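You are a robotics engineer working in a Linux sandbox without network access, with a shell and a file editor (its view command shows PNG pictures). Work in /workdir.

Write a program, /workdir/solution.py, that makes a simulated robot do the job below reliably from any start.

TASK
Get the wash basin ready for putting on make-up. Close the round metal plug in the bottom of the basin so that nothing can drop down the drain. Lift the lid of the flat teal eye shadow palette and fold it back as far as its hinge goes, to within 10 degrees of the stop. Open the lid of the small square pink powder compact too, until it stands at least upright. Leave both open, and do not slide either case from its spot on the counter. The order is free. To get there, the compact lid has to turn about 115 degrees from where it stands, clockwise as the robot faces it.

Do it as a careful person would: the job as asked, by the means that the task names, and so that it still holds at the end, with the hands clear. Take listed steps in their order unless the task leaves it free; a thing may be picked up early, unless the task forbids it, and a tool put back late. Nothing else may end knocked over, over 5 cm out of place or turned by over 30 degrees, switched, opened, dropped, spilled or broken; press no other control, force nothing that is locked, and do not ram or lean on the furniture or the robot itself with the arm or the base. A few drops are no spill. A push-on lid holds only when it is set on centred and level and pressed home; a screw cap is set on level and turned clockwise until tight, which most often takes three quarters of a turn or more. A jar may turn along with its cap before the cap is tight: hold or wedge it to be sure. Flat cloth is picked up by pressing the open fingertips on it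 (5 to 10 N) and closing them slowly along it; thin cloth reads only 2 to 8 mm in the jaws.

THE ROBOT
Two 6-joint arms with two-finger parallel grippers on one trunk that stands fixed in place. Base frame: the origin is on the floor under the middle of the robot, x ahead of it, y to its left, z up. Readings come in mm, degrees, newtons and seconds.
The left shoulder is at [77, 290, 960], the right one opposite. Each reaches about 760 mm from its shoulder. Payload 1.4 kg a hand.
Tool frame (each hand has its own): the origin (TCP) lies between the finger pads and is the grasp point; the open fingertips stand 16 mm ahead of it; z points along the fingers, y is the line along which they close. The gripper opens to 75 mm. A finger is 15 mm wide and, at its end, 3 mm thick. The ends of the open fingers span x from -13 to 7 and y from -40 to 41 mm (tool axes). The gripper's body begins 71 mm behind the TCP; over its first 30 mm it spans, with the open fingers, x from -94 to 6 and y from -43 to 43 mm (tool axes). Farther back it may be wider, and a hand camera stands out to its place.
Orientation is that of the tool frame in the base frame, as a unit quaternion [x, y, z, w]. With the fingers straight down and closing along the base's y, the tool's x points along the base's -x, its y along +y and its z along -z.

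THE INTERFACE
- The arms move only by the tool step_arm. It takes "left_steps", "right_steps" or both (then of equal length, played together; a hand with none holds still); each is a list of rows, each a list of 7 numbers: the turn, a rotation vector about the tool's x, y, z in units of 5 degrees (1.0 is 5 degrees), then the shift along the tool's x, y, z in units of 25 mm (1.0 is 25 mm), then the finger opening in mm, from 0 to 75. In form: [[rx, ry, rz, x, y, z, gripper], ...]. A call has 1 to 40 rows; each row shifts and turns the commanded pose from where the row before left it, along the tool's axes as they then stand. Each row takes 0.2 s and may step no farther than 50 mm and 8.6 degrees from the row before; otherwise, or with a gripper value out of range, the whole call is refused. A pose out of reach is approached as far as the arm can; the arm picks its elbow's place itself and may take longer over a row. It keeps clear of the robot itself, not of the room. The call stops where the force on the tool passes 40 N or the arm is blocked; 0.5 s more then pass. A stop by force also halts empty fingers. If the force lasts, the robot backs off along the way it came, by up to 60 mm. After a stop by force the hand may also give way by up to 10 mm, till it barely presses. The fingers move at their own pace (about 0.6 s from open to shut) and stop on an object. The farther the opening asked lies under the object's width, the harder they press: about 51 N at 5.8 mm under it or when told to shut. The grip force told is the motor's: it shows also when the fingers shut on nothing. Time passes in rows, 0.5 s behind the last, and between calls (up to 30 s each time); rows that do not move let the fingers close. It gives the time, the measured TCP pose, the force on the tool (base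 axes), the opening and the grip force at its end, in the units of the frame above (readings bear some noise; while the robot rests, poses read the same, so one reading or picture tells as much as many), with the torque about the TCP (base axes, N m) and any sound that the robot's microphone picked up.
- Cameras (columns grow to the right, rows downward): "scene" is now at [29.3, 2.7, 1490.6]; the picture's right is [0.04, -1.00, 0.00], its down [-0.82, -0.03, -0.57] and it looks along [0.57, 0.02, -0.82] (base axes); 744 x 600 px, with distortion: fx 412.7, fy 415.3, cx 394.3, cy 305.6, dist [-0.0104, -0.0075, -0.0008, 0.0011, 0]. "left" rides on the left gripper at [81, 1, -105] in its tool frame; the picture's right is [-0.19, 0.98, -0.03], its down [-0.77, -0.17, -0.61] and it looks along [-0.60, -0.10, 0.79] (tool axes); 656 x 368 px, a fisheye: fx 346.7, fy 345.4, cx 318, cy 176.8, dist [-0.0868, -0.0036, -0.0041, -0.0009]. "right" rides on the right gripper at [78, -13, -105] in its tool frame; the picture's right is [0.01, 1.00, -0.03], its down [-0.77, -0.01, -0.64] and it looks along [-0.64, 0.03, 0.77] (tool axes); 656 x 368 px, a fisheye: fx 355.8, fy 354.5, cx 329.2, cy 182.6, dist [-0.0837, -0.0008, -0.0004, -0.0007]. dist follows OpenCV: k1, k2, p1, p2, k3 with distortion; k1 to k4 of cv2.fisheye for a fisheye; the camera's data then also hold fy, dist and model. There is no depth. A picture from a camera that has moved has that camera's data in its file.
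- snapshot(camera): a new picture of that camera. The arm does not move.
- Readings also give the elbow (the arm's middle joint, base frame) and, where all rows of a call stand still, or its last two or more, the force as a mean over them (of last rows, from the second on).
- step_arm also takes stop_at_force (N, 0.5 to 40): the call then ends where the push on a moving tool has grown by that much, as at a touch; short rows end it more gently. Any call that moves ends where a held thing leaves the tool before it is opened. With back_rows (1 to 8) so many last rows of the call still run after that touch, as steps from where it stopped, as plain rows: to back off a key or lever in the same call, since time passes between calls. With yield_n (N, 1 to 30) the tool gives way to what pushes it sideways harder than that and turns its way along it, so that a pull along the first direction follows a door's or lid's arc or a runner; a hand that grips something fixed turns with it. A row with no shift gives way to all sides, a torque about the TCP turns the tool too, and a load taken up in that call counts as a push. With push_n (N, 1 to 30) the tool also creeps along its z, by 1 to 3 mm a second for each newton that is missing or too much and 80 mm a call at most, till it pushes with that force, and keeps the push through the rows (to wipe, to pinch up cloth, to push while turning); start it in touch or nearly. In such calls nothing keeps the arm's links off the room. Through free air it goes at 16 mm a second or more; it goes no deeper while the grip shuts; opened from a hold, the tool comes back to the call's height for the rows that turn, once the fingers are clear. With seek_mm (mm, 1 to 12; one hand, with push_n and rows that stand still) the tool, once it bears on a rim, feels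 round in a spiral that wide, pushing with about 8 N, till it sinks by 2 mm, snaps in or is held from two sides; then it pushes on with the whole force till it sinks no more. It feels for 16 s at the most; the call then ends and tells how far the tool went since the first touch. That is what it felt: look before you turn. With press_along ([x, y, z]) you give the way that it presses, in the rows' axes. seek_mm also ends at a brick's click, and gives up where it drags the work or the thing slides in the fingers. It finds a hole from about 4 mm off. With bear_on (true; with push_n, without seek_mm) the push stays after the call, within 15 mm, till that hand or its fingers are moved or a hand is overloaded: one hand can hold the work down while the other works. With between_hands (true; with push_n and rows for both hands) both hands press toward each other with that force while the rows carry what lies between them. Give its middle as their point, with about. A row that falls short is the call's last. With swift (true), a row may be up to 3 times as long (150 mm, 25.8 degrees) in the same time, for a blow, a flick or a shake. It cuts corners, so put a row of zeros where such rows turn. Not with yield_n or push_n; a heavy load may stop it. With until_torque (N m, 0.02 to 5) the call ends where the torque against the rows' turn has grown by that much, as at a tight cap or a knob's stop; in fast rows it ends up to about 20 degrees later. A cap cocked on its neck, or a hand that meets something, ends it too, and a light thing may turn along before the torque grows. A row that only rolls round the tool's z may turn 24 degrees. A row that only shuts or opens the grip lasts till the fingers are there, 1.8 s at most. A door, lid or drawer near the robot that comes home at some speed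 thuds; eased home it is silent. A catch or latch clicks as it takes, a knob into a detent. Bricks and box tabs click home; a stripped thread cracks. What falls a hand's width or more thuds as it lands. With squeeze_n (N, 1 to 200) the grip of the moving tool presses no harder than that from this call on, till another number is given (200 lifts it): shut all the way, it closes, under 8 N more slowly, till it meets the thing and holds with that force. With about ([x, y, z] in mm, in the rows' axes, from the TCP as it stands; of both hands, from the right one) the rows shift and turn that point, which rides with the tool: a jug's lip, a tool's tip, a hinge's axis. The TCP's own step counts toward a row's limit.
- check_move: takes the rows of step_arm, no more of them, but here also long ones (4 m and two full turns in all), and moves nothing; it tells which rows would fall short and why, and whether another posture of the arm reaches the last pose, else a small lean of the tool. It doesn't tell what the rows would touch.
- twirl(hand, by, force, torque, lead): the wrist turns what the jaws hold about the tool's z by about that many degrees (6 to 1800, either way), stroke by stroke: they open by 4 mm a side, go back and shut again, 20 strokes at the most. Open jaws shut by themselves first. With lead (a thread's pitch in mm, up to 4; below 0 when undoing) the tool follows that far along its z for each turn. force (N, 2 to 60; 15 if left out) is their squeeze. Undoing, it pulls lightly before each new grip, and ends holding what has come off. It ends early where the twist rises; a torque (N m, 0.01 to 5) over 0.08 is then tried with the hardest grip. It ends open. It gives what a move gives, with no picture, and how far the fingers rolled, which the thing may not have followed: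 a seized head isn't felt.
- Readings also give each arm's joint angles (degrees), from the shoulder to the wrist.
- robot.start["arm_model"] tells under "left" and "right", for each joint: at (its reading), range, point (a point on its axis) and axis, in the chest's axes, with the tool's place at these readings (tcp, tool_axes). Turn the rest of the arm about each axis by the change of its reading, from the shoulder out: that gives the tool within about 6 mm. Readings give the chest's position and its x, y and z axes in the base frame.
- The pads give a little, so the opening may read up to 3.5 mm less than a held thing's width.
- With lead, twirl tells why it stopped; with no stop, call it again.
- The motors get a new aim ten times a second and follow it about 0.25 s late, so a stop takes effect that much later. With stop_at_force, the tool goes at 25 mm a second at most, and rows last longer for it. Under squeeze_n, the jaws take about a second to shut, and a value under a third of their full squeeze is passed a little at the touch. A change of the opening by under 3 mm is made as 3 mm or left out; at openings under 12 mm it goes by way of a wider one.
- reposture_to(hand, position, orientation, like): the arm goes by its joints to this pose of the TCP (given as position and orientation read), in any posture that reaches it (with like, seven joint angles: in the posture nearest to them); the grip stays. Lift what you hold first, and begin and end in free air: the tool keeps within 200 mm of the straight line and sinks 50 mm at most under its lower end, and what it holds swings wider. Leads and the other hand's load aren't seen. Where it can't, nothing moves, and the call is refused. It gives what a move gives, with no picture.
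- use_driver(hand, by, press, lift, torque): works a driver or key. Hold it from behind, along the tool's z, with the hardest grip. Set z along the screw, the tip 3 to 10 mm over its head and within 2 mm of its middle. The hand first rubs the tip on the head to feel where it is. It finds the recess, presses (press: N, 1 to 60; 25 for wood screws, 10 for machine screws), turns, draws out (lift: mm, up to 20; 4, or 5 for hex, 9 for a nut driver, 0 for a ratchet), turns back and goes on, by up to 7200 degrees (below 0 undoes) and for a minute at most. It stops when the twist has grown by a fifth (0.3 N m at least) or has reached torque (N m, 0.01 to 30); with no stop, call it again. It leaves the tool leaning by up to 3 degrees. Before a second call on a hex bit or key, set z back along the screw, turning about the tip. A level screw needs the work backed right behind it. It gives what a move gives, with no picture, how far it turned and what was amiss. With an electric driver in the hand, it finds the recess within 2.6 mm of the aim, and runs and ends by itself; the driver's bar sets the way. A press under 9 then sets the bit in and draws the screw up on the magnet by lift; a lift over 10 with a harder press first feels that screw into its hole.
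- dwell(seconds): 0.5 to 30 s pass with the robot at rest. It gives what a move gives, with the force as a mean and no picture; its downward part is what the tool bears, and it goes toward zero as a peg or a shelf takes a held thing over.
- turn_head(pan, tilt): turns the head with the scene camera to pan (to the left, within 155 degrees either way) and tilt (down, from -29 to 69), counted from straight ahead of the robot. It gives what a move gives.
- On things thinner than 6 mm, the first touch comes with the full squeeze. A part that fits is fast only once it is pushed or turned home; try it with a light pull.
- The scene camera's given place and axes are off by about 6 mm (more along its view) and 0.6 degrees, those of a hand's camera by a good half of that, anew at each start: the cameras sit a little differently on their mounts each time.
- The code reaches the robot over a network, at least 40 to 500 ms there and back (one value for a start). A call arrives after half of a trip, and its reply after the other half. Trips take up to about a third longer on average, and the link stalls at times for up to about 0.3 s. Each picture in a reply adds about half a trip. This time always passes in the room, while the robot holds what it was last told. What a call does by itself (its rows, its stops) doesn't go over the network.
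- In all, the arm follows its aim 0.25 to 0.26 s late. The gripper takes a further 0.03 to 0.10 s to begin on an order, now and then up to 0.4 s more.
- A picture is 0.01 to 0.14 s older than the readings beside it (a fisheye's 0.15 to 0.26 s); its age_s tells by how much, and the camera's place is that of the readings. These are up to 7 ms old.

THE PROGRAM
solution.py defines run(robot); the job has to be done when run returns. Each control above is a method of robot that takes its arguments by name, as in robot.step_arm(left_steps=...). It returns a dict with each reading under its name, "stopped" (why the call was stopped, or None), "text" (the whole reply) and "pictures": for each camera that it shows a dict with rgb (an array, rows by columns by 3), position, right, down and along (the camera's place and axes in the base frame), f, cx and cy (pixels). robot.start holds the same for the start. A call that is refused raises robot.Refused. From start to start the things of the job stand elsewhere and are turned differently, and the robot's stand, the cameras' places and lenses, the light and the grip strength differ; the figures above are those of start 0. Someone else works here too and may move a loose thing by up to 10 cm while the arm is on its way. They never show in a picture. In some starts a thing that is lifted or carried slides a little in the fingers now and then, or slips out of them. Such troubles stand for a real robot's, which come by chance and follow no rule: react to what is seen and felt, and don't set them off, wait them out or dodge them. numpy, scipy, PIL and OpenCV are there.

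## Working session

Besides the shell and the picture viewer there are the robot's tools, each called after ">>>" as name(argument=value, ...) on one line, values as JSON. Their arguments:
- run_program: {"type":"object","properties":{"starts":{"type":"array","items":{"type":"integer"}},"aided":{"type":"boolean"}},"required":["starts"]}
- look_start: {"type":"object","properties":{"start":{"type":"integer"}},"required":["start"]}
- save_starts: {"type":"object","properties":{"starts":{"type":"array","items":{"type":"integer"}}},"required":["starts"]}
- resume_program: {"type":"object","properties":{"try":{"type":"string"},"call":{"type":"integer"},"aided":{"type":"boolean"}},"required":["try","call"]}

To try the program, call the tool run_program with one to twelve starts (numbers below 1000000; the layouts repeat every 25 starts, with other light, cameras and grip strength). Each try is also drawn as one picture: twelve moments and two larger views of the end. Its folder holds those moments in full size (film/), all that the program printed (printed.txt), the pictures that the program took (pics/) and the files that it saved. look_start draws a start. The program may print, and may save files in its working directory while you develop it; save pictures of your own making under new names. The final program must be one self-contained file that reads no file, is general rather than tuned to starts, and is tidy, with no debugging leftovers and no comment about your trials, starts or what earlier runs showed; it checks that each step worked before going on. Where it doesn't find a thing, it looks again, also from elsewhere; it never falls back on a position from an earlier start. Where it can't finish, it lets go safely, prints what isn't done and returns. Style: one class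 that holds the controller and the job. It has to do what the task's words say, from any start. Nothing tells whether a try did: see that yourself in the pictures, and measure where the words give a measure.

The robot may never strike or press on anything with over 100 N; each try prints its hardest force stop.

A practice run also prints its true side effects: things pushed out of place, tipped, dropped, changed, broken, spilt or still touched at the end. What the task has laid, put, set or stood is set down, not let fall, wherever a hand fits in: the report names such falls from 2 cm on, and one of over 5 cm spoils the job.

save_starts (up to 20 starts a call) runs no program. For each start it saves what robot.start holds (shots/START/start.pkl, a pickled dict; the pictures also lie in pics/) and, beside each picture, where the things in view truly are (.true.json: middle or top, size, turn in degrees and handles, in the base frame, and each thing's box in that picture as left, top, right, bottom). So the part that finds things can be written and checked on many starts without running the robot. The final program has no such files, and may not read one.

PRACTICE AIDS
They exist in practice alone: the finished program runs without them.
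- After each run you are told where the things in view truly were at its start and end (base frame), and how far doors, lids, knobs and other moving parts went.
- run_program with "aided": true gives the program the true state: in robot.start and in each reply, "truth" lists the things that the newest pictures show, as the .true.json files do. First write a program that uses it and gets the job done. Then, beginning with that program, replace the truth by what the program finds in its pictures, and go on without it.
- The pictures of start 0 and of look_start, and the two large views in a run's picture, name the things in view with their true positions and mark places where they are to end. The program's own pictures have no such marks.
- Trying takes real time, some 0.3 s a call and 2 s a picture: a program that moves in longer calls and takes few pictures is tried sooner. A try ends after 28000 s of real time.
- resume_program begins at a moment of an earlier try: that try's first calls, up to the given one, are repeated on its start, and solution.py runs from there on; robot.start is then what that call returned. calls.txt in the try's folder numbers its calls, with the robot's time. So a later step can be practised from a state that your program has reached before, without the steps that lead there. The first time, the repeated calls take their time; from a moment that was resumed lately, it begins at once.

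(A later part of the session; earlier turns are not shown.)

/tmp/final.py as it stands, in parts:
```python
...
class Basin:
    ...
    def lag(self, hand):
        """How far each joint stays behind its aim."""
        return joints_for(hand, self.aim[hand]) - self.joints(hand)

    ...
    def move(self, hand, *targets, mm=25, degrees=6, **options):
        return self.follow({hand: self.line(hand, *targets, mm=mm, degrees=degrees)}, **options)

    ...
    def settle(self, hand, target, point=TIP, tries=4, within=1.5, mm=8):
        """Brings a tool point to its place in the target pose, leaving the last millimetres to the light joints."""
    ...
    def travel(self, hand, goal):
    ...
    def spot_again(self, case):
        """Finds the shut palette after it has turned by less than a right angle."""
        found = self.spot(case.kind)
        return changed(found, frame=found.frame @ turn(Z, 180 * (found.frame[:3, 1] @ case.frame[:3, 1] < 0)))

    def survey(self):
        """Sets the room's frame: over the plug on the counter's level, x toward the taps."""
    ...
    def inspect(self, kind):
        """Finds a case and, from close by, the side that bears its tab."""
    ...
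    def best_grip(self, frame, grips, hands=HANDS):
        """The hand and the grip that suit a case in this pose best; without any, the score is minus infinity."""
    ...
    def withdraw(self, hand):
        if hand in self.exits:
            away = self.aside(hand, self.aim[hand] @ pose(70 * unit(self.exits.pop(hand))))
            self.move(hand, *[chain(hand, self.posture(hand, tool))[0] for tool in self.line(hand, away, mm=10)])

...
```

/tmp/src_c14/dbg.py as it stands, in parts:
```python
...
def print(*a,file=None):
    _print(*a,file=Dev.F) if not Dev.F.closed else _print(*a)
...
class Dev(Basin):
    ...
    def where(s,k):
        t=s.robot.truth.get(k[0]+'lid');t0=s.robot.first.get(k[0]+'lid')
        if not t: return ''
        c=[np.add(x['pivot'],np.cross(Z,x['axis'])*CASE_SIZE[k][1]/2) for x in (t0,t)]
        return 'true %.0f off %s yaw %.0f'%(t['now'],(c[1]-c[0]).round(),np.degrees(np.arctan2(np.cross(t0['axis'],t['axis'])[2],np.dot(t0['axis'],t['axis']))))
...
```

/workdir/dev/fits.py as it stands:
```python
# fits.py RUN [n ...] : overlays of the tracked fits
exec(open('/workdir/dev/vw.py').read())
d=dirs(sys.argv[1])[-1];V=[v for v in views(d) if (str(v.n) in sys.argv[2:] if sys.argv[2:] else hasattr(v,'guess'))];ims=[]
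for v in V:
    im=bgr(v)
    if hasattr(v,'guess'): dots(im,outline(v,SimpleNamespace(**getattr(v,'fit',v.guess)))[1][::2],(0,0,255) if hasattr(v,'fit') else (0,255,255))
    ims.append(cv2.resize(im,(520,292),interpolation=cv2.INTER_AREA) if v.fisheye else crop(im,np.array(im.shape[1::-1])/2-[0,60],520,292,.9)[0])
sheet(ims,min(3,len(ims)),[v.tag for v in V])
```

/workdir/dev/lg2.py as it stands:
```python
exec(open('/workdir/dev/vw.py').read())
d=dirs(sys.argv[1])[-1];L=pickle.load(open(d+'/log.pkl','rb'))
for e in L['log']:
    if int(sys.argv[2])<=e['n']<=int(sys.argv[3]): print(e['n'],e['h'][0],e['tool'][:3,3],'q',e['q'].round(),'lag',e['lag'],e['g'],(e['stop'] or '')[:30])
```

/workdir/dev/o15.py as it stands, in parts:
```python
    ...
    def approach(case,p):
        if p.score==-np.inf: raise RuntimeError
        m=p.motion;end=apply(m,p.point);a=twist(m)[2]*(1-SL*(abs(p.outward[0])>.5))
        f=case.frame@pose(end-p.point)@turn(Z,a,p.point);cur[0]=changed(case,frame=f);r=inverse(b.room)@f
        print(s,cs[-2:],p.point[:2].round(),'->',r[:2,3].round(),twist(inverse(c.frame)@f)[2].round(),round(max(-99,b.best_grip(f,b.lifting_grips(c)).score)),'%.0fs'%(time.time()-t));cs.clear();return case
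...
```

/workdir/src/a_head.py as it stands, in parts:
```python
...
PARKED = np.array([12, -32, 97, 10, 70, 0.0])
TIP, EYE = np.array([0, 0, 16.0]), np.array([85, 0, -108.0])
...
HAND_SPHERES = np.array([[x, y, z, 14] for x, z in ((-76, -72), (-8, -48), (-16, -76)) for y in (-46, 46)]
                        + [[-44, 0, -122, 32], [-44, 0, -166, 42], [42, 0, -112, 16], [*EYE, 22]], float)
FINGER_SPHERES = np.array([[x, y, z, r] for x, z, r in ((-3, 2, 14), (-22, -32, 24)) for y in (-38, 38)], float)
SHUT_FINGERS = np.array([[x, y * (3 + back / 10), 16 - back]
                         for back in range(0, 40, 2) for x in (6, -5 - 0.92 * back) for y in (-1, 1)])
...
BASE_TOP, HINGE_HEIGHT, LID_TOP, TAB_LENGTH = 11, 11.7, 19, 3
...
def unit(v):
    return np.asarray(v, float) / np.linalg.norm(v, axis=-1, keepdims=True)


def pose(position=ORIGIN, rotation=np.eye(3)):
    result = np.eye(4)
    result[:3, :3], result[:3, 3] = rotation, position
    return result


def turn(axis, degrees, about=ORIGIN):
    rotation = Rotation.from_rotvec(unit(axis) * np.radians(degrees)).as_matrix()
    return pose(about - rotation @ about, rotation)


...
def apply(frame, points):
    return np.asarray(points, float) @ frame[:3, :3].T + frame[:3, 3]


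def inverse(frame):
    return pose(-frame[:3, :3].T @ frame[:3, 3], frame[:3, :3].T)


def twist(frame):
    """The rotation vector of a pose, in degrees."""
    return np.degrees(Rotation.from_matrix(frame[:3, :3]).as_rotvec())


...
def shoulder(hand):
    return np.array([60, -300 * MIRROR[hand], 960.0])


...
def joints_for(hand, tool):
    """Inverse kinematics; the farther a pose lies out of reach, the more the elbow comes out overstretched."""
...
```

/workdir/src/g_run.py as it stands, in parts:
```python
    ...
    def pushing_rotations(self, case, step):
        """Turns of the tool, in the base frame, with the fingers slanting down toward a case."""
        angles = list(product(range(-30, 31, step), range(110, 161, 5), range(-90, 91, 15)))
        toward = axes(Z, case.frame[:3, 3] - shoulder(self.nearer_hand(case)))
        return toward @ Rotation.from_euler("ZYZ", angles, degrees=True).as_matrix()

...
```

```bash
cd /workdir && dev/tr 095_start105 all | sed -n '14,50p' | cut -c1-110; dev/tr 095_start130 all | sed -n '8,30p' | cut -c1-110
```

```text
35 l sup 0.31 k1.043 L0 [80.2 21.6 35.7] y [ 23 -29  44] 0.0 -0.0
39 l sup 0.28 k1.043 L0 [79.8 16.2 24.6] y [ 22 -25  46] 0.0 -0.0
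43 l sup 0.28 k1.043 L0 [79.3 15.6 24. ] y [ 22 -27  46] 0.0 -0.0
AT [-13. -22.] 11.0 true -0 off [-12. -22.   0.] yaw 11
  PLAN 54.0 cost 63 [-55.  37.] to [ 10. -13.] 47.0
57 l sup 0.93 k1.050 L0 [100.7  70.3  71.1] y [ -4 -17  55] 74.8 -0.0
59 l sup 0.62 k1.050 L0 [55.7 71.6 55.1] y [ -5 -19  54] 0.0 -0.0
61 l sup 0.89 k1.050 L0 [-10.   54.7  39.5] y [ -5 -19  54] 0.0 -0.0
65 l sup 0.98 k1.050 L0 [-59.6  45.   38.4] y [ -4 -20  53] 0.0 -0.0
69 l sup 1.00 k1.050 L0 [-57.6  47.6  33.3] y [ -5 -22  53] 0.0 -0.0
73 l sup 0.93 k1.050 L0 [-65.   35.1  25. ] y [  4 -25  52] 0.0 -0.0
77 l sup 0.00 k1.050 L0 [-60.8  45.9  10.1] y [ -4 -19  54] 0.0 -0.0
TAKE palette left [42.   1.  11.5] [ 86.6  -7.  -49.5] score -4.0
88 l sup 0.75 k0.922 L0 [-103.5   37.2  153.8] y [ -1  56 -10] 75.0 -0.0
91 l sup 0.78 k0.922 L0 [-92.3   5.5 116.8] y [  5  56 -10] 75.0 -0.0
94 l sup 0.84 k0.922 L0 [-86.7 -21.3 108.8] y [ 14  54 -15] 75.0 -0.0
99 l sup 0.74 k0.922 L0 [-68.5 -59.4 101. ] y [ 17  51 -19] 75.0 -0.0
103 l sup 0.71 k0.922 L0 [-75.8 -58.9 100.9] y [ 19  50 -20] 75.0 -0.0
110 l sup 0.72 k0.922 L0 [-76.3 -63.1 100. ] y [ 21  49 -21] 75.0 -0.0
117 l sup 0.70 k0.922 L0 [-76.2 -65.   99. ] y [ 21  49 -21] 75.0 -0.0
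124 l sup 0.68 k0.922 L0 [-77.  -67.   97.5] y [ 21  49 -21] 75.0 -0.0
131 l sup 0.69 k0.922 L0 [-78.  -72.4  96.6] y [ 22  48 -22] 75.0 -0.0
138 l sup 0.68 k0.922 L0 [-78.7 -72.9  95.1] y [ 23  48 -22] 75.0 -0.0
145 l sup 0.66 k0.922 L0 [-78.3 -73.9  94.8] y [ 22  48 -23] 75.0 -0.0
152 l sup 0.71 k0.922 L0 [-78.8 -74.2  94.2] y [ 22  48 -23] 75.0 -0.0
159 l sup 0.64 k0.922 L0 [-79.  -74.2  94.2] y [ 23  47 -23] 75.0 -0.0
166 l sup 0.72 k0.922 L0 [-78.4 -73.4  94.4] y [ 22  48 -23] 75.0 -0.0
173 l sup 0.68 k0.922 L0 [-77.9 -73.3  95.1] y [ 22  47 -23] 75.0 -0.0
180 l sup 0.69 k0.922 L0 [-78.2 -73.3  94.9] y [ 23  47 -23] 75.0 -0.0
187 l sup 0.69 k0.922 L0 [-78.3 -74.7  95. ] y [ 23  47 -23] 75.0 -0.0
194 l sup 0.69 k0.922 L0 [-79.2 -75.2  95.1] y [ 23  47 -23] 75.0 -0.0
201 l sup 0.67 k0.922 L0 [-79.  -76.4  94.9] y [ 23  47 -24] 75.0 -0.0
208 l sup 0.70 k0.922 L0 [-78.9 -77.1  95.1] y [ 23  47 -23] 75.0 -0.0
215 l sup 0.68 k0.922 L0 [-79.  -77.9  94.2] y [ 24  47 -23] 75.0 -0.0
222 l sup 0.68 k0.922 L0 [-79.7 -80.2  93.5] y [ 24  46 -24] 75.0 -0.0
224 TEXT stopped in row 7 (left hand): the force on the tool passed its limit at 56 N (the readings are from a
Trying again: palette, as the left fingers don't get round the palette.
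AT [0. 0.] 0.0 true -0 off [0. 0. 0.] yaw 0
  PLAN -59 cost 82 [-68.  20.] to [-5. 11.] -20.0
24 l sup 0.85 k1.045 L0 [ 61.3 112.1  71.5] y [ 15 -31  46] 75.0 -0.0
26 l sup 0.74 k1.045 L0 [27.4 83.7 52.3] y [ 14 -31  46] 0.0 -0.0
28 l sup 0.94 k1.045 L0 [-28.7  50.6  42.1] y [ 14 -34  44] 0.0 -0.0
30 l sup 0.90 k1.045 L0 [-80.7  12.   32.4] y [ 15 -33  45] 0.0 -0.0
34 l sup 0.92 k1.045 L0 [-81.2  13.7  14.3] y [ 15 -32  45] 0.0 -0.0
AT [-0.  7.] -5.0 true -0 off [-1.  6.  0.] yaw -6
  PLAN -54.0 cost 82 [-54. -36.] to [-21.  20.] -41.0
47 l sup 0.82 k1.036 L0 [39.4 96.2 61.1] y [ 26 -22  46] 74.8 -0.0
50 l sup 0.95 k1.036 L0 [ 9.1 57.1 57.1] y [ 25 -21  47] 0.0 -0.0
53 l sup 0.61 k1.036 L0 [-28.8 -10.5  46.1] y [ 25 -22  47] 0.0 -0.0
57 l sup 0.23 k1.036 L0 [-64.4 -58.3  34.7] y [ 25 -23  46] 0.0 -0.0
61 l sup 0.27 k1.036 L0 [-58.1 -62.4  39.6] y [ 26 -21  47] 0.0 -0.0
65 l sup 0.00 k1.036 L0 [-61.1 -62.1  26.1] y [ 26 -20  47] 0.0 -0.0
69 l sup 0.02 k1.036 L0 [-62.7 -59.9  18.4] y [ 25 -21  47] 0.0 -0.0
AT [-181. -159.] -18.0 true -0 off [ -95. -158. -103.] yaw -9
TAKE palette 0 [ 0.  0. 16.] [  0.   0. 100.] score -inf
Trying again: palette, as the palette is out of the fingers' reach.
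MARK palette 83 157.2
86 l sup 0.92 k0.899 L0 [-26.   82.7 152.4] y [-18  52 -16] 75.0 -0.0
AT [-181. -159.] -18.0 true -0 off [ -95. -158. -103.] yaw -9
AT [-181. -159.] -18.0 true -0 off [ -95. -158. -103.] yaw -9
```

```bash
cd /workdir && python dev/fits.py 095_start105 54 55 65 69 73 77 && cp dev/t.png /tmp/t1.png && python dev/fits.py 095_start130 47 53 57 61 65 69 && python -c "
import cv2,numpy as np
cv2.imwrite('dev/t.png',np.vstack([cv2.imread('/tmp/t1.png'),cv2.imread('dev/t.png')]))"; python dev/lg2.py 095_start105 62 78;  python dev/lg2.py 095_start130 54 70
```

```text
62 l [697.5  97.3 842.8] q [ 25.  63.  78. -28. 104. -83.] lag [ 0.1 -0.3  0.5 -0.1  0.1  0.1] 0.0 
63 l [697.4  97.3 842.7] q [ 25.  63.  78. -28. 104. -83.] lag [ 0.1 -0.3  0.7  0.   0.1  0.1] 0.0 
64 l [697.4  97.7 842.5] q [ 25.  63.  78. -28. 104. -83.] lag [ 0.1 -0.3  0.8  0.1  0.2  0.1] 0.0 
66 l [695.8  98.3 838.4] q [ 25.  63.  78. -27. 104. -83.] lag [ 0.1 -0.3  0.6  0.   0.1  0.1] 0.0 
67 l [695.5  98.4 837.3] q [ 25.  63.  78. -27. 104. -83.] lag [ 0.1 -0.3  0.1  0.5  0.1  0.1] 0.0 
68 l [695.5  98.5 837.1] q [ 25.  63.  78. -27. 104. -83.] lag [ 0.1 -0.3 -0.3  0.8  0.1  0.1] 0.0 
70 l [700.8  95.8 821. ] q [ 25.  68.  75. -32. 106. -84.] lag [ 0.   0.   0.6 -0.3 -0.  -0.3] 0.0 
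71 l [700.6  95.9 820.7] q [ 25.  67.  75. -32. 106. -84.] lag [ 0.   0.   0.9  0.1 -0.1 -0.2] 0.0 
72 l [700.4  95.6 820.5] q [ 25.  68.  75. -32. 106. -84.] lag [ 0.   0.   1.2  0.6 -0.2 -0.2] 0.0 
74 l [689.4 101.5 798.2] q [ 25.  71.  80. -43. 106. -95.] lag [ 0.  -0.2  0.9 -0.5  0.1 -0.3] 0.0 
75 l [690.3 101.9 801.3] q [ 25.  71.  80. -44. 106. -95.] lag [ 0.1 -0.2  0.7 -0.9  0.3 -0.1] 0.0 
76 l [690.5 101.5 804.1] q [ 25.  71.  80. -45. 106. -95.] lag [ 0.  -0.1  0.7 -0.9 -0.  -0.2] 0.0 
78 l [712.7 101.1 808.4] q [ 24.  74.  71. -39. 106. -95.] lag [-0.  -0.1  0.1  0.2  0.1 -0.1] 0.0 
54 l [785.4 120.7 840.3] q [ 15.  80.  38.  -8.  83. -62.] lag [ 0.3  0.4 -0.8  0.5  0.1  0.3] 0.0 
55 l [785.5 120.6 840.6] q [ 15.  80.  38.  -8.  83. -62.] lag [ 0.2  0.3 -0.8  0.1  0.3  0.2] 0.0 
56 l [786.  120.7 842.6] q [ 15.  80.  37.  -8.  83. -62.] lag [ 0.2  0.3 -0.6 -0.3  0.1  0.2] 0.0 
58 l [787.8 122.6 846.2] q [ 15.  80.  37.  -9.  84. -62.] lag [ 0.2  0.3 -0.4 -0.2  0.3  0.2] 0.0 
59 l [788.1 123.  846.7] q [ 15.  80.  37.  -9.  84. -62.] lag [ 0.2  0.3 -0.1 -0.2  0.4  0.2] 0.0 
60 l [788.5 123.3 847. ] q [ 15.  80.  37.  -9.  84. -62.] lag [ 0.2  0.3  0.  -0.1  0.5  0.2] 0.0 
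62 l [788.5 122.1 835.1] q [ 15.  82.  38. -12.  84. -62.] lag [ 0.1  0.6  0.5  0.1 -0.3  0.2] 0.0 
63 l [788.5 121.7 834.8] q [ 15.  82.  38. -12.  84. -62.] lag [ 0.1  0.5  1.7 -0.1 -0.5  0.2] 0.0 
64 l [787.8 120.5 833.2] q [ 15.  82.  39. -13.  84. -62.] lag [-0.   0.6  1.9  1.1 -0.7  0.2] 0.0 
66 l [785.6 118.6 827.4] q [ 15.  82.  40. -14.  83. -62.] lag [-0.   0.6  1.3  2.1  0.   0.2] 0.0 
67 l [785.6 119.  827.4] q [ 15.  82.  40. -14.  83. -62.] lag [-0.   0.6  1.3  2.3  0.6  0.2] 0.0 
68 l [785.6 119.5 827.2] q [ 15.  82.  40. -14.  83. -62.] lag [-0.   0.7  1.1  2.5  1.1  0.3] 0.0 
70 l [764.4 120.8 821. ] q [ 16.  75.  54. -19.  83. -62.] lag [-0.3  0.1  1.5  1.8  0.4  0.1] 0.0 
```

View /workdir/dev/t.png

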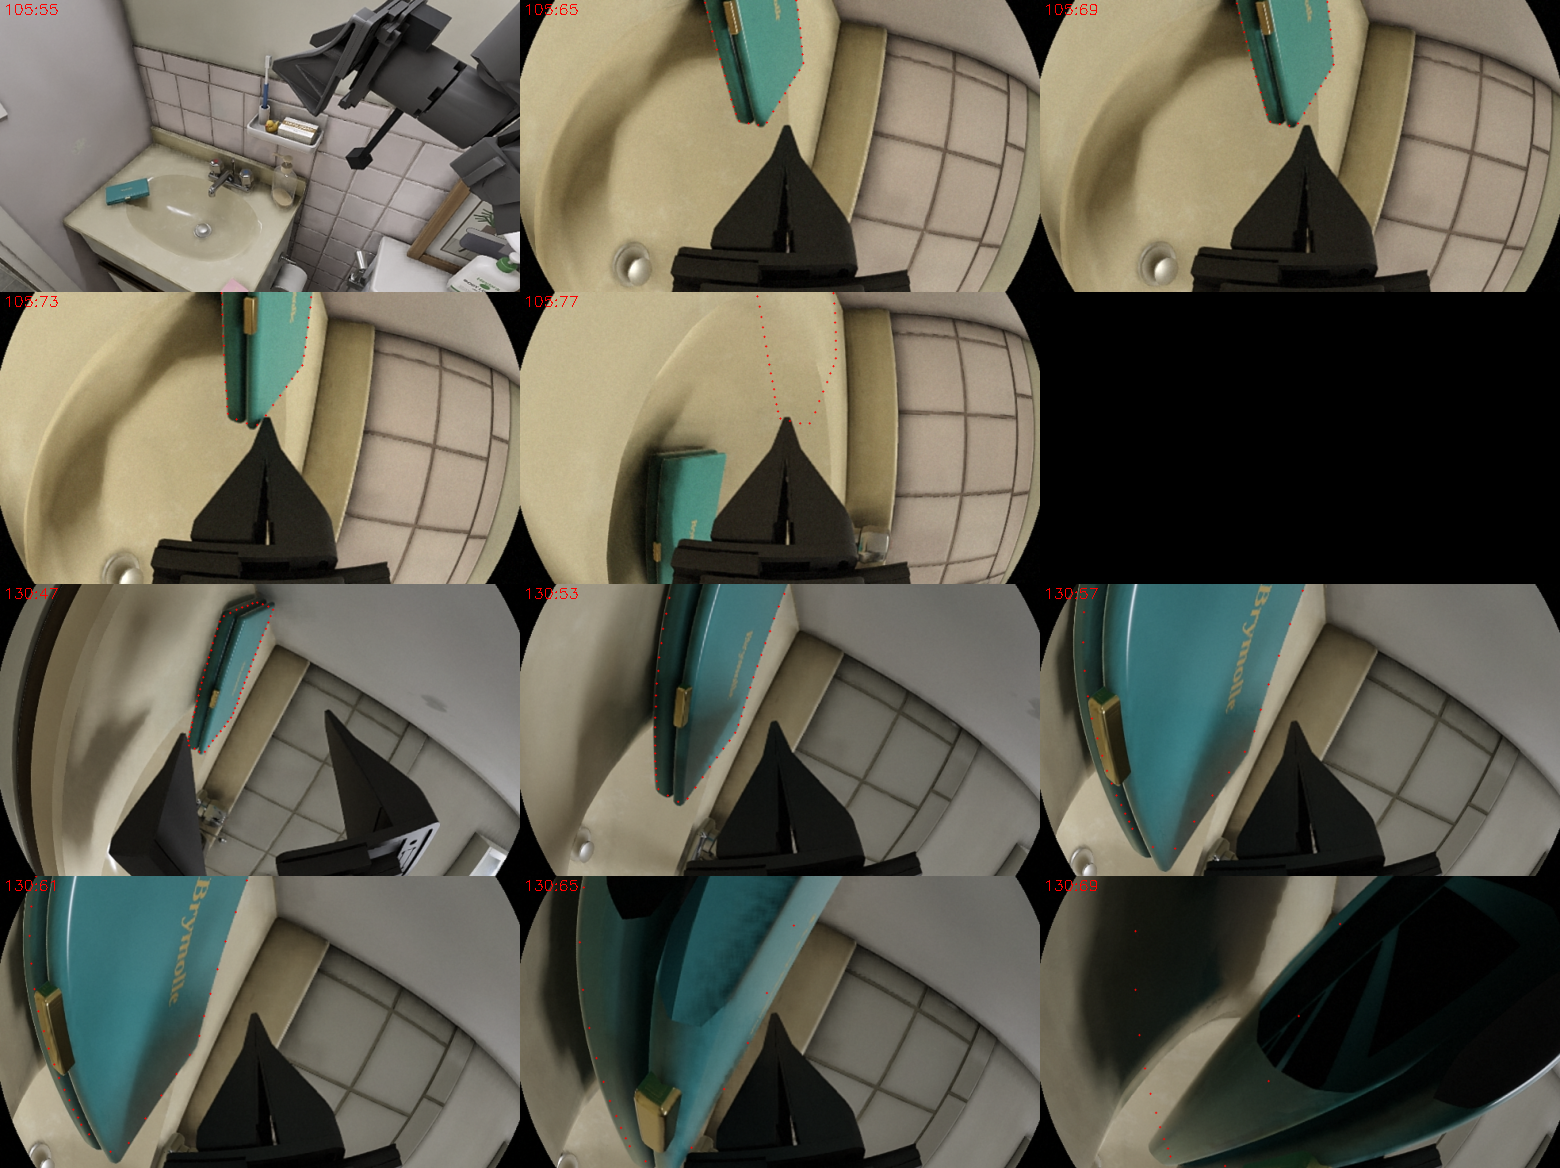

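```bash
cd /workdir && sed -n 40,267p src/c_robot.py
```

```text
        lost = [self.held.pop(hand) for hand, held in list(self.held.items()) if self.width(hand) < 0.6 * held.width]
        if lost:
            raise RuntimeError(f"the {lost[0].kind} has slipped from a hand")

    def look(self, name):
        self.state.update(self.robot.snapshot(camera=name))
        shot = self.state["pictures"][name]
        u, _, v = np.linalg.svd(np.column_stack([shot["right"], shot["down"], shot["along"]]))
        camera = self.tool(name) @ self.mount[name] if name in self.mount else pose(shot["position"], u @ v)
        matrix = np.array([[shot["f"], 0, shot["cx"]], [0, shot["fy"], shot["cy"]], [0, 0, 1]])
        self.seen = SimpleNamespace(rgb=np.asarray(shot["rgb"], np.float32), camera=camera, matrix=matrix,
                                    dist=np.array(shot["dist"], float), fisheye=shot["model"] == "fisheye")
        return self.seen

    # ---- motion

    def follow(self, paths, **options):
        """Plays a list of poses for each hand named. Returns why it stopped early, or None."""
        count = max(len(path) for path in paths.values())
        for first in range(0, count, 40):
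            steps, aims = {}, {}
            for hand, path in paths.items():
                aims[hand], steps[hand + "_steps"] = self.aim[hand], []
                for index in range(first, min(count, first + 40)):
                    target = path[min(index, len(path) - 1)]
                    change = inverse(aims[hand]) @ target
                    row = np.r_[twist(change) / 5, change[:3, 3] / 25, self.opening[hand]]
                    steps[hand + "_steps"].append(row.tolist())
                    turned = joints_for(hand, target) - joints_for(hand, aims[hand])
                    aims[hand], self.way[hand] = target, np.clip(self.way[hand] + turned / JOINT_PLAY, -1, 1)
            self.state.update(self.robot.step_arm(**steps, **options))
            self.aim.update(aims)
            reason = self.state["stopped"] or ("out of reach" if "out of reach" in self.state["text"] else None)
            if reason:
                self.aim.update({hand: self.tool(hand) for hand in paths})
            self.check_holds()
            if reason:
                return reason
        return None

    def line(self, hand, *targets, mm=25, degrees=6):
        """Poses on straight lines from the hand's aim through the targets."""
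        start, path = self.aim[hand], []
        for target in targets:
            shift, spun = target[:3, 3] - start[:3, 3], twist(target @ inverse(start))
            count = int(max(np.linalg.norm(shift) / mm, np.linalg.norm(spun) / degrees)) + 1
            path += [nudge(np.r_[shift, spun] * step / count, start[:3, 3]) @ start for step in range(1, count + 1)]
            start = target
        return path

    def sweep(self, hand, *postures):
        """Poses that take the joints evenly from the hand's aim through the postures."""
        start, path = joints_for(hand, self.aim[hand]), []
        for posture in postures:
            count = int(np.abs(posture - start).max() / 5) + 1
            path += [chain(hand, q)[0] for q in np.linspace(start, posture, count + 1)[1:]]
            start = posture
        return self.line(hand, *path, mm=48, degrees=8.4)

    def move(self, hand, *targets, mm=25, degrees=6, **options):
        return self.follow({hand: self.line(hand, *targets, mm=mm, degrees=degrees)}, **options)

    def grip(self, hand, opening, **options):
        self.opening[hand] = float(opening)
        self.follow({hand: [self.aim[hand]] * 2}, **options)
        return self.width(hand)

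    def open_wide(self, hand):
        """Shuts and opens the empty jaws until they go to their very end, which they don't do every time."""
        for _ in range(7):
            if self.width(hand) > 74.85:
                return
            self.grip(hand, 0)
            self.grip(hand, 75)

    @staticmethod
    def loaded(hand, tool, force):
        """The aim at which the soft arm, staying in this pose, exerts a force with its fingertips."""
        q = joints_for(hand, tool)
        return chain(hand, q + np.degrees(force @ jacobian(hand, q, TIP)[:3] / JOINT_STIFFNESS))[0]

    def press_on(self, hand, force):
        """Pushes with the fingertips for a moment. A hand that holds the work pushes back."""
        shares = np.r_[np.linspace(0, 1, 9), 1, 1, np.linspace(1, 0.15, 6)]
        forces = {hand: force, **{holder: -force for holder in self.held}}
        self.follow({side: [self.loaded(side, self.aim[side], share * forces[side]) for share in shares]
                     for side in forces})

    def settle(self, hand, target, point=TIP, tries=4, within=1.5, mm=8):
        """Brings a tool point to its place in the target pose, leaving the last millimetres to the light joints."""
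        goal, wanted = apply(target, point), self.posture(hand, target, point)
        for _ in range(tries):
            q, here = self.joints(hand), apply(self.tool(hand), point)
            change = wanted - q
            miss = np.linalg.norm(goal - here)
            coarse = miss > 9 or abs(change[1:4].sum()) > 3.5 or np.abs(change[[0, 4, 5]]).max() > 4
            change *= np.abs(change) > ([0.35, 0.5, 0, 0, 0, 0.4] if coarse else [0.5, 90, 90, 90, 0, 0.6])
            rest = goal - here - apply(chain(hand, q + change)[0], point) + apply(chain(hand, q)[0], point)
            light = np.radians(jacobian(hand, q + change, point)[:3]) * [0, 0, 1, 1, 1, 0]
            change += light.T @ np.linalg.solve(light @ light.T + 0.3 * np.eye(3),
                                                rest - 0.3 * (not coarse) * (goal - here))
            lead = self.lag(hand) + JOINT_PLAY * (np.sign(change) - self.way[hand]) * (np.abs(change) > 0.5)
            lead = np.clip(lead, -MOST_LEAD, MOST_LEAD)
            count = int(max(miss / mm, np.abs(change).max() / 4)) + 1
            postures = [q + lead + change * min(1, step / count) for step in range(1, count + 2)]
            eased = postures[-1] - JOINT_PLAY * np.eye(6)[1] * (np.sign(change[1]) or self.way[hand][1])
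            path = [chain(hand, posture)[0] for posture in postures + [eased, eased]]
            if self.move(hand, *path, mm=45) or "leant" in self.state["text"]:
                raise RuntimeError(f"the {hand} arm is in something's way")
            if np.linalg.norm(apply(self.tool(hand), point) - goal) < within:
                return

    # ---- planning

    @staticmethod
    def spheres(hand, posture):
        """Centres and radii of spheres that cover the arm down to the gripper's body."""
        tool, points, directions = chain(hand, posture)
        motor = apply(pose(points[4], axes(-MIRROR[hand] * directions[4], directions[3])),
                      list(product((-17, 17), (-17, 17), [81])))
        centres = np.vstack([apply(tool, HAND_SPHERES[:, :3]), motor, np.linspace(points[2], points[3], 5)])
        return centres, np.r_[HAND_SPHERES[:, 3], [16] * 4, 50, [42] * 4]

    def room_gap(self, points):
        """Distance of points from the robot's table, the walls and the fittings behind the bowl."""
        p = apply(inverse(self.room), points)
        taps = from_box(p, [60, -115, 0], [220, 60, 95])
        shelf = from_box(p, [135, -270, 215], [220, -85, 440])
        bottle = from_box(p, [self.bottle_front, -250, 0], [220, -155, 185])
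        switches = from_box(p, [-290, 315, 360], [-190, 340, 440])
        table = from_box(points, [-200, -520, 880], [200, 520, 922])
        wall = 340 - p[:, 1] + np.maximum(0, -450 - p[:, 0])
        return np.min([wall, 205 - p[:, 0], taps, shelf, bottle, switches, table], axis=0)

    def clearance(self, hand, posture):
        """The arm's distance from the room; the counter, whose height is seen best, counts as 15 mm lower."""
        centres, radii = self.spheres(hand, posture)
        p = apply(inverse(self.room), centres)
        p[:, 2] += bowl_depth(p[:, :2])
        counter = from_box(p, [-240, -285, -800], [220, 340, 0])
        return (np.minimum(self.room_gap(centres), 15 + np.where(counter > 0, counter, p[:, 2])) - radii).min()

    @staticmethod
    def slack(posture):
        """Degrees left to the nearest joint limit, or millimetres to the stretched arm."""
        bend = posture[2] - STRAIGHT_ELBOW
        return min((posture - JOINT_RANGE[:, 0]).min(), (JOINT_RANGE[:, 1] - posture).min(), bend * abs(bend) / 51)

    def posture(self, hand, target, point=TIP):
        """The joints for a pose. Where it is just out of reach, the tool tilts about a point."""
        def tilted(x):
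            return joints_for(hand, target @ nudge(np.r_[ORIGIN, x * [0.25, 1, 0.25]], point))

        x = least_squares(lambda x: np.r_[x / 5, max(0, 5 - self.slack(tilted(x)))], ORIGIN).x
        if self.slack(tilted(x)) < 1 or np.linalg.norm(x) > 30:
            raise RuntimeError("a pose is out of reach")
        return tilted(x)

    def aside(self, hand, target):
        """A pose in free air, shifted as far as it takes to keep the arm clear of the room."""
        def crowding(shift):
            return np.r_[shift / 8, max(0, 25 - self.clearance(hand, joints_for(hand, pose(shift) @ target)))]

        return pose(least_squares(crowding, ORIGIN).x) @ target

    def viewpoints(self, hand, target, distance=230):
        """Postures from which the hand's camera sees a point, the best first."""
        found = []
        choices = product(range(0, 360, 20), (40, 50, 60, 70), (-60, -30, 0, 30, 60), (0, 60))
        for azimuth, elevation, roll, more in choices:
            sight = spin(2, np.radians(azimuth)) @ spin(1, np.radians(elevation)) @ X
            rotation = axes(sight, -Z) @ spin(2, np.radians(roll)) @ spin(1, np.radians(45))
            posture = joints_for(hand, pose(target - (distance + more) * sight - rotation @ EYE, rotation))
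            if self.slack(posture) > 6 and self.clearance(hand, posture) > 35:
                found.append((0.15 * abs(roll) + 0.15 * more + 0.05 * abs(posture[5]) - elevation, posture))
        return [posture for _, posture in sorted(found, key=lambda item: item[0])]

    def tip_spheres(self, hand, posture):
        """Centres and radii of spheres that cover the fingers and what they hold."""
        balls = np.vstack([FINGER_SPHERES] + ([case_spheres(self.held[hand])] if hand in self.held else []))
        return apply(chain(hand, posture)[0], balls[:, :3]), balls[:, 3]

    def route(self, hand, goal):
        """Postures that lead to a goal, by a detour where the room or the other arm is in the way."""
        def parts(side, posture):
            return [np.concatenate(both) for both in zip(self.spheres(side, posture), self.tip_spheres(side, posture))]

        def margins(posture):
            centres, radii = self.tip_spheres(hand, posture)
            free = (np.minimum(self.room_gap(centres), centres[:, 2] - self.room[2, 3] - 70) - radii).min()
            upright = (chain(hand, posture)[0] @ held.frame)[2, 2] if held and held.grip.part == "faces" else 1
            return self.clearance(hand, posture), free, sphere_gap(parts(hand, posture), other), 40 + 50 * upright

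        def risk(stations):
            gaps = np.array([margins(q) for a, b in zip(stations, stations[1:]) for q in np.linspace(a, b, 10)])
            strides = np.repeat(np.abs(np.diff(stations, axis=0)).max(1), 10) / 9
            gone = np.cumsum(strides * (np.arange(len(gaps)) % 10 > 0))[:, None]
            wanted = np.minimum(np.minimum(gaps[0] + 0.5 * gone, gaps[-1] + 0.5 * (gone[-1] - gone)), 40)
            return (wanted - gaps).max()

        held, other = self.held.get(hand), parts(OTHER[hand], self.joints(OTHER[hand]))
        best, least = np.linspace(self.joints(hand), goal, 4), np.inf
        for attempt in range(250):
            trial = best.copy()
            if attempt:
                size, scatter = self.chance.uniform(), self.chance.normal(0, 14, (2, 6))
                trial[1:3] += size * (scatter + self.chance.uniform(0, 0.4) * (PARKED - best[1:3]))
                trial[1:3] = np.clip(trial[1:3], JOINT_RANGE[:, 0] + [14, 14, 25, 14, 14, 14], JOINT_RANGE[:, 1] - 14)
            cost = risk(trial)
            if cost < least - 1:
                best, least = trial, cost
            if least < 4:
                break
        return best[1:]

    def travel(self, hand, goal):
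        for _ in range(3):
            if np.abs(goal - self.joints(hand)).max() < 2:
                return
            reason = self.follow({hand: self.sweep(hand, *self.route(hand, goal))})
            if reason and "force" in reason:
                break
            if not reason:
                # In free air a large lag can only mean that the aim on record has drifted from the robot's own.
                lead = np.clip(self.lag(hand), -MOST_LEAD / 2, MOST_LEAD / 2)
                self.aim[hand] = chain(hand, self.joints(hand) + lead)[0]
                return
        raise RuntimeError(f"the {hand} arm was stopped on its way")
```

```bash
cd /workdir && cat > dev/j11.py <<'E'
def top_drag(case, rotation, point, motions):
    fingers = SHUT_FINGERS @ rotation.T
    lowest = fingers[fingers[:, 2].argmin()]
    frame = pose(point - lowest, rotation)
    later = [pose(apply(motion, point) - point - 5 * Z) @ frame for motion in motions]
    balls = np.vstack([HAND_SPHERES, FINGER_SPHERES[2] * [1, 0, 1, 1]])
    low = (apply(frame, balls[:, :3])[:, 2] - balls[:, 3]).min() - point[2]
    return SimpleNamespace(way=[pose(12 * Z) @ frame], frame=frame, later=later, low=low,
                           normal=Z, rise=20, opening=0, span=0, part="none",
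                           cost=max(0, 4 - low) + np.linalg.norm(lowest - rotation @ TIP))
def job(b):
    b.survey();case=b.inspect('palette');hand='left';b.homes['palette']=case
    away=unit((case.frame[:3,3]-shoulder(hand))*[1,1,0])@case.frame[:3,:3];sy=-np.sign(away[1]);sx=np.sign((inverse(b.room)@case.frame)[1,0])
    def drag(case,p,m):
        p=np.r_[p,LID_TOP*case.scale]
        g=b.best_grip(case.frame,[top_drag(case,r,p,m) for r in case.frame[:3,:3].T@b.pushing_rotations(case,15)],[hand])
        if g.score==-np.inf: print('none');return case
        print('DRAG',p,'score %.0f low %.0f'%(g.score,g.low),joints_for(hand,case.frame@g.frame))
        frame=b.approach(case,g).frame
        for tool in g.later: b.settle(hand,frame@tool,tries=2,within=3,mm=4);print('   ',apply(inverse(frame@tool)@b.tool(hand),TIP)@tool[:3,:3].T-tool[:3,:3]@TIP,b.lag(hand))
        b.move(hand,b.tool(hand),pose(45*Z)@b.tool(hand),mm=8);b.withdraw(hand);b.travel(hand,PARKED)
        t=b.spot_again(case);e=inverse(case.frame)@t.frame
        print('  point went',(apply(e,p)-p)[:2],'for',(apply(m[-1],p)-p)[:2],'turn %.0f for %.0f'%(twist(e)[2],twist(m[-1])[2]),b.where('palette'))
        return t
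    def centre(case):
        s=apply(inverse(case.frame),b.homes['palette'].frame[:3,3])*[1,1,0]
        return drag(case,[0,0],[pose(s*k) for k in np.linspace(0,1,3)])
    for p in ([50*sx,20*sy],[50*sx,0]):
        pivot=-np.r_[p,0]*46**2/np.dot(p,p)
        case=drag(case,p,[turn(Z,a,pivot) for a in np.linspace(0,20,4)])
        case=centre(case)
E
src/mk j11
```

```text
undefined: set() unused: {'time'}
```

>>> run_program(starts=[130,118], aided=true)

```text
start 130: the program ran to its end; ended at 187 s after 118 calls; force stops 0; side effects: none; picture: runs/096_start130/film.png
truly, at the start (base frame, mm): basin stopper middle [613.0, -42.0, 701.0], slid to 14.0 (shut 0.0, open 14.0); compact lid middle [751.0, 192.0, 816.0], turned to -0.0 degrees (shut 0.0, open 115.0); compact lid middle [317.0, -75.0, 814.0], turned to -0.0 degrees (shut 0.0, open 115.0); powder compact middle [318.0, -75.0, 805.0], turned -54.0 degrees; tip-out tray middle [492.0, 125.0, 666.0], turned to -0.0 degrees (shut 0.0, open 40.0); soap pump middle [585.0, -295.0, 973.0], slid to -0.0 (shut 0.0, open 12.0); soap bottle middle [580.0, -300.0, 876.0], turned -169.0 degrees; small rubber duck middle [626.0, -263.0, 1059.0], turned -163.0 degrees; bath soap box middle [588.0, -319.0, 1056.0], turned -133.0 degrees
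truly, at the end (base frame, mm): basin stopper middle [613.0, -42.0, 701.0], slid to 14.0 (shut 0.0, open 14.0); compact lid middle [749.0, 192.0, 816.0], turned to -0.0 degrees (shut 0.0, open 115.0); compact lid middle [317.0, -75.0, 814.0], turned to -0.0 degrees (shut 0.0, open 115.0); bathroom light switch middle [640.0, 385.0, 1204.0], turned to 50.0 degrees (shut 0.0, open 50.0); toothbrush middle [673.0, -258.0, 1131.0], turned -43.0 degrees; fan switch middle [678.0, 349.0, 1194.0], turned to -0.0 degrees (shut 0.0, open 50.0); bath soap box middle [588.0, -319.0, 1056.0], turned -133.0 degrees; small rubber duck middle [626.0, -263.0, 1059.0], turned -163.0 degrees; right mirror door middle [549.0, -297.0, 1729.0], slid to 0.0 (shut 0.0, open 225.0)
truly, parts that move: basin stopper slides from 0 (shut) to 14 (open) mm: 14 at the start, 14 to 14 on the way, 14 at the end; compact lid turns from 0 (shut) to 115 (open) degrees: -0 at the start, -0 to -0 on the way, -0 at the end; compact lid turns from 0 (shut) to 115 (open) degrees: -0 at the start, -0 to -0 on the way, -0 at the end; tip-out tray turns from 0 (shut) to 40 (open) degrees: -0 at the start, -0 to -0 on the way, -0 at the end; soap pump slides from 0 (shut) to 12 (open) mm: -0 at the start, -0 to -0 on the way, -0 at the end; bathroom light switch turns from 0 (shut) to 50 (open) degrees: 50 at the start, 50 to 50 on the way, 50 at the end; fan switch turns from 0 (shut) to 50 (open) degrees: -0 at the start, -0 to -0 on the way, -0 at the end; right mirror door slides from 0 (shut) to 225 (open) mm: 0 at the start, 0 to 0 on the way, 0 at the end

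start 118: the program ran to its end; ended at 220 s after 135 calls; force stops 0; side effects: none; picture: runs/096_start118/film.png
truly, at the start (base frame, mm): basin stopper middle [552.0, -23.0, 710.0], slid to 14.0 (shut 0.0, open 14.0); compact lid middle [758.0, 135.0, 825.0], turned to -0.0 degrees (shut 0.0, open 115.0); compact lid middle [314.0, -96.0, 822.0], turned to -0.0 degrees (shut 0.0, open 115.0); soap pump middle [468.0, -222.0, 982.0], slid to -0.0 (shut 0.0, open 12.0); powder compact middle [315.0, -96.0, 813.0], turned -102.0 degrees; soap bottle middle [462.0, -226.0, 885.0], turned -173.0 degrees; bath soap box middle [507.0, -298.0, 1065.0], turned -137.0 degrees; small rubber duck middle [549.0, -244.0, 1068.0], turned -167.0 degrees; cold basin tap middle [595.0, -191.0, 856.0], turned to 0.0 degrees (shut 0.0, open 120.0); toothbrush middle [596.0, -243.0, 1140.0], turned -47.0 degrees; tip-out tray middle [444.0, 152.0, 674.0], turned to -0.0 degrees (shut 0.0, open 40.0); drain lift rod middle [647.0, -166.0, 879.0], slid to -0.0 (shut 0.0, open 20.0); hot basin tap middle [676.0, -117.0, 856.0], turned to 0.0 degrees (shut 0.0, open 120.0); sprayer trigger middle [232.0, -425.0, 694.0], turned to -0.0 degrees (shut 0.0, open 9.0); bidet sprayer middle [263.0, -444.0, 674.0], turned 133.0 degrees
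truly, at the end (base frame, mm): basin stopper middle [552.0, -23.0, 710.0], slid to 14.0 (shut 0.0, open 14.0); compact lid middle [757.0, 136.0, 825.0], turned to -0.0 degrees (shut 0.0, open 115.0); compact lid middle [314.0, -96.0, 822.0], turned to -0.0 degrees (shut 0.0, open 115.0); toothbrush middle [596.0, -243.0, 1140.0], turned -47.0 degrees; bath soap box middle [507.0, -298.0, 1065.0], turned -137.0 degrees; small rubber duck middle [549.0, -244.0, 1068.0], turned -167.0 degrees; bathroom light switch middle [611.0, 400.0, 1212.0], turned to 50.0 degrees (shut 0.0, open 50.0); soap pump middle [468.0, -222.0, 982.0], slid to -0.0 (shut 0.0, open 12.0); fan switch middle [646.0, 362.0, 1203.0], turned to -0.0 degrees (shut 0.0, open 50.0); right mirror door middle [469.0, -273.0, 1738.0], slid to 0.0 (shut 0.0, open 225.0)
truly, parts that move: basin stopper slides from 0 (shut) to 14 (open) mm: 14 at the start, 14 to 14 on the way, 14 at the end; compact lid turns from 0 (shut) to 115 (open) degrees: -0 at the start, -0 to -0 on the way, -0 at the end; compact lid turns from 0 (shut) to 115 (open) degrees: -0 at the start, -0 to -0 on the way, -0 at the end; soap pump slides from 0 (shut) to 12 (open) mm: -0 at the start, -0 to -0 on the way, -0 at the end; cold basin tap turns from 0 (shut) to 120 (open) degrees: 0 at the start, 0 to 0 on the way, 0 at the end; tip-out tray turns from 0 (shut) to 40 (open) degrees: -0 at the start, -0 to -0 on the way, -0 at the end; drain lift rod slides from 0 (shut) to 20 (open) mm: -0 at the start, -0 to -0 on the way, -0 at the end; hot basin tap turns from 0 (shut) to 120 (open) degrees: 0 at the start, 0 to 0 on the way, 0 at the end
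```

```bash
cd /workdir && dev/tr 096 | cut -c1-130
```

```text
== runs/096_start118 135 219.5 s snapshot
ROOM [-4.2 -3.6 -7. ] 0.0
DRAG [-50.  -20.   20.1] score 18 low 5 [ 12.   63.6  58.6   2.8  89.  -45.7]
    [0.1 3.  3.6] [-0.1 -0.   0.8  1.1 -0.2 -0.1]
    [-2.4  1.1  1.2] [ 0.1  0.   0.9  1.5 -0.5  0.5]
    [1.2 2.1 1.3] [ 0.2 -0.1  0.9  2.   0.   0.4]
    [ 0.8 -0.7  0.3] [ 0.1 -0.7  0.   0.   0.4  0.1]
  point went [-0.  -1.3] for [ 17.  -27.5] turn 1 for 20 true -0 off [-1.  1.  0.] yaw 1
DRAG [ 0.   0.  20.1] score 7 low 5 [ 13.2  72.3  41.   12.7  77.7 -53.8]
    [-0.1  4.8  5.9] [0.3 0.1 0.1 1.9 0.3 0.3]
    [0.2 2.8 5.6] [0.2 0.2 0.7 2.1 0.  0.2]
    [-0.   1.4  5.2] [ 0.2  0.5  1.1  2.6 -0.2  0.3]
  point went [ 0.2 -0.2] for [0.3 0.6] turn 0 for 0 true -0 off [-1.  1.  0.] yaw 1
DRAG [-50.    0.   20.1] score 11 low 5 [ 11.9  70.6  43.6  14.3 113.1  62.4]
    [-0.  -0.6  5.5] [-0.1 -0.  -0.3 -0.1 -0.  -0.1]
    [0.3 2.7 4.6] [-0.2  0.   1.   0.8 -0.2  0. ]
    [0.8 0.4 1.1] [-0.3  0.8 -0.8  2.4 -0.3 -0.1]
    [-0.7 -2.3 -0.8] [-0.1  0.4  0.3  0.8 -0.2 -0.2]
  point went [-0.3 -0.2] for [  5.6 -31.6] turn 0 for 20 true -0 off [-1. -0.  0.] yaw 1
DRAG [ 0.   0.  20.1] score 7 low 5 [ 13.2  72.2  41.1  12.6  77.7 -53.8]
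    [0.3 2.2 6.4] [ 0.2  1.4 -1.9  2.1  0.2 -0.2]
    [0.3 3.4 5.6] [ 0.2  1.4 -1.3  3.   0.3 -0.1]
    [0.1 3.  5.2] [ 0.2  1.4 -0.8  3.5  0.2 -0.1]
  point went [ 0.2 -0.6] for [0.4 0.7] turn -0 for 0 true -0 off [-1. -0.  0.] yaw 1
== runs/096_start130 118 187.3 s snapshot
ROOM [1.1 0.3 2. ] -0.5
DRAG [50.  20.  19.8] score 12 low 5 [  7.1  67.1  50.9  10.6 113.   62.3]
    [ 0.3 -3.   5.7] [-0.1  0.1  0.6  0.9 -0.  -0.2]
    [-0.2 -3.   5.2] [ 0.1  0.4  0.8  2.3 -0.3 -0.3]
    [ 1.9 -3.9  4.7] [ 0.4  0.3  0.8  3.7 -0.6 -0.4]
    [-2.5  3.6 -4. ] [ 0.1  0.6  0.3 -0.8  0.2 -0.3]
  point went [-0.7  2. ] for [-17.   27.5] turn 1 for 20 true -0 off [-1.  0.  0.] yaw 1
DRAG [ 0.   0.  19.9] score 7 low 5 [  8.7  72.2  41.1  12.6 102.3  53.8]
    [-1.3 -0.9  4.5] [-0.1  0.6  0.5 -0.3 -0.2 -0.2]
    [ 0.3 -3.5  4.2] [ 0.1  0.6  0.5  1.3  0.2 -0.2]
    [-0.  -2.5  3.9] [ 0.   0.8  0.3  2.7  0.1 -0.4]
  point went [-0.1 -0.1] for [ 0.3 -0.9] turn 0 for 0 true -0 off [-1. -1.  0.] yaw 1
DRAG [50.   0.  19.8] score 1 low -7 [  7.7  70.1  48.7   4.6 114.9  60.5]
    [ 0.8 -0.9  3.8] [ 0.   0.5  0.2 -0.1 -0.4  0.1]
    [ 0.5 -3.5  3.3] [ 0.2  0.5 -0.3  2.7  0.1 -0.1]
    [ 1.4 -0.9  2.5] [ 0.3  0.5  0.4  2.4 -0.1 -0.4]
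    [0.5 0.5 1.6] [ 0.3  0.8  0.3  2.1 -0.2 -0.5]
  point went [0.  2.3] for [-5.6 31.6] turn 1 for 20 true -0 off [-2.  1.  0.] yaw 2
DRAG [ 0.   0.  19.9] score 7 low 5 [  8.8  71.7  42.2  12.  102.3  53.8]
    [-1.7 -3.   4.8] [-0.1  0.7 -0.5  2.2  0.4 -0.2]
    [-0.9 -2.2  4.5] [-0.2  0.6  0.4  2.   0.4 -0.2]
    [-0.4 -2.1  4.3] [-0.2  0.9  0.2  3.2  0.4 -0.3]
  point went [ 0.1 -0.2] for [ 0.3 -2.1] turn 0 for 0 true -0 off [-2. -0.  0.] yaw 2
```

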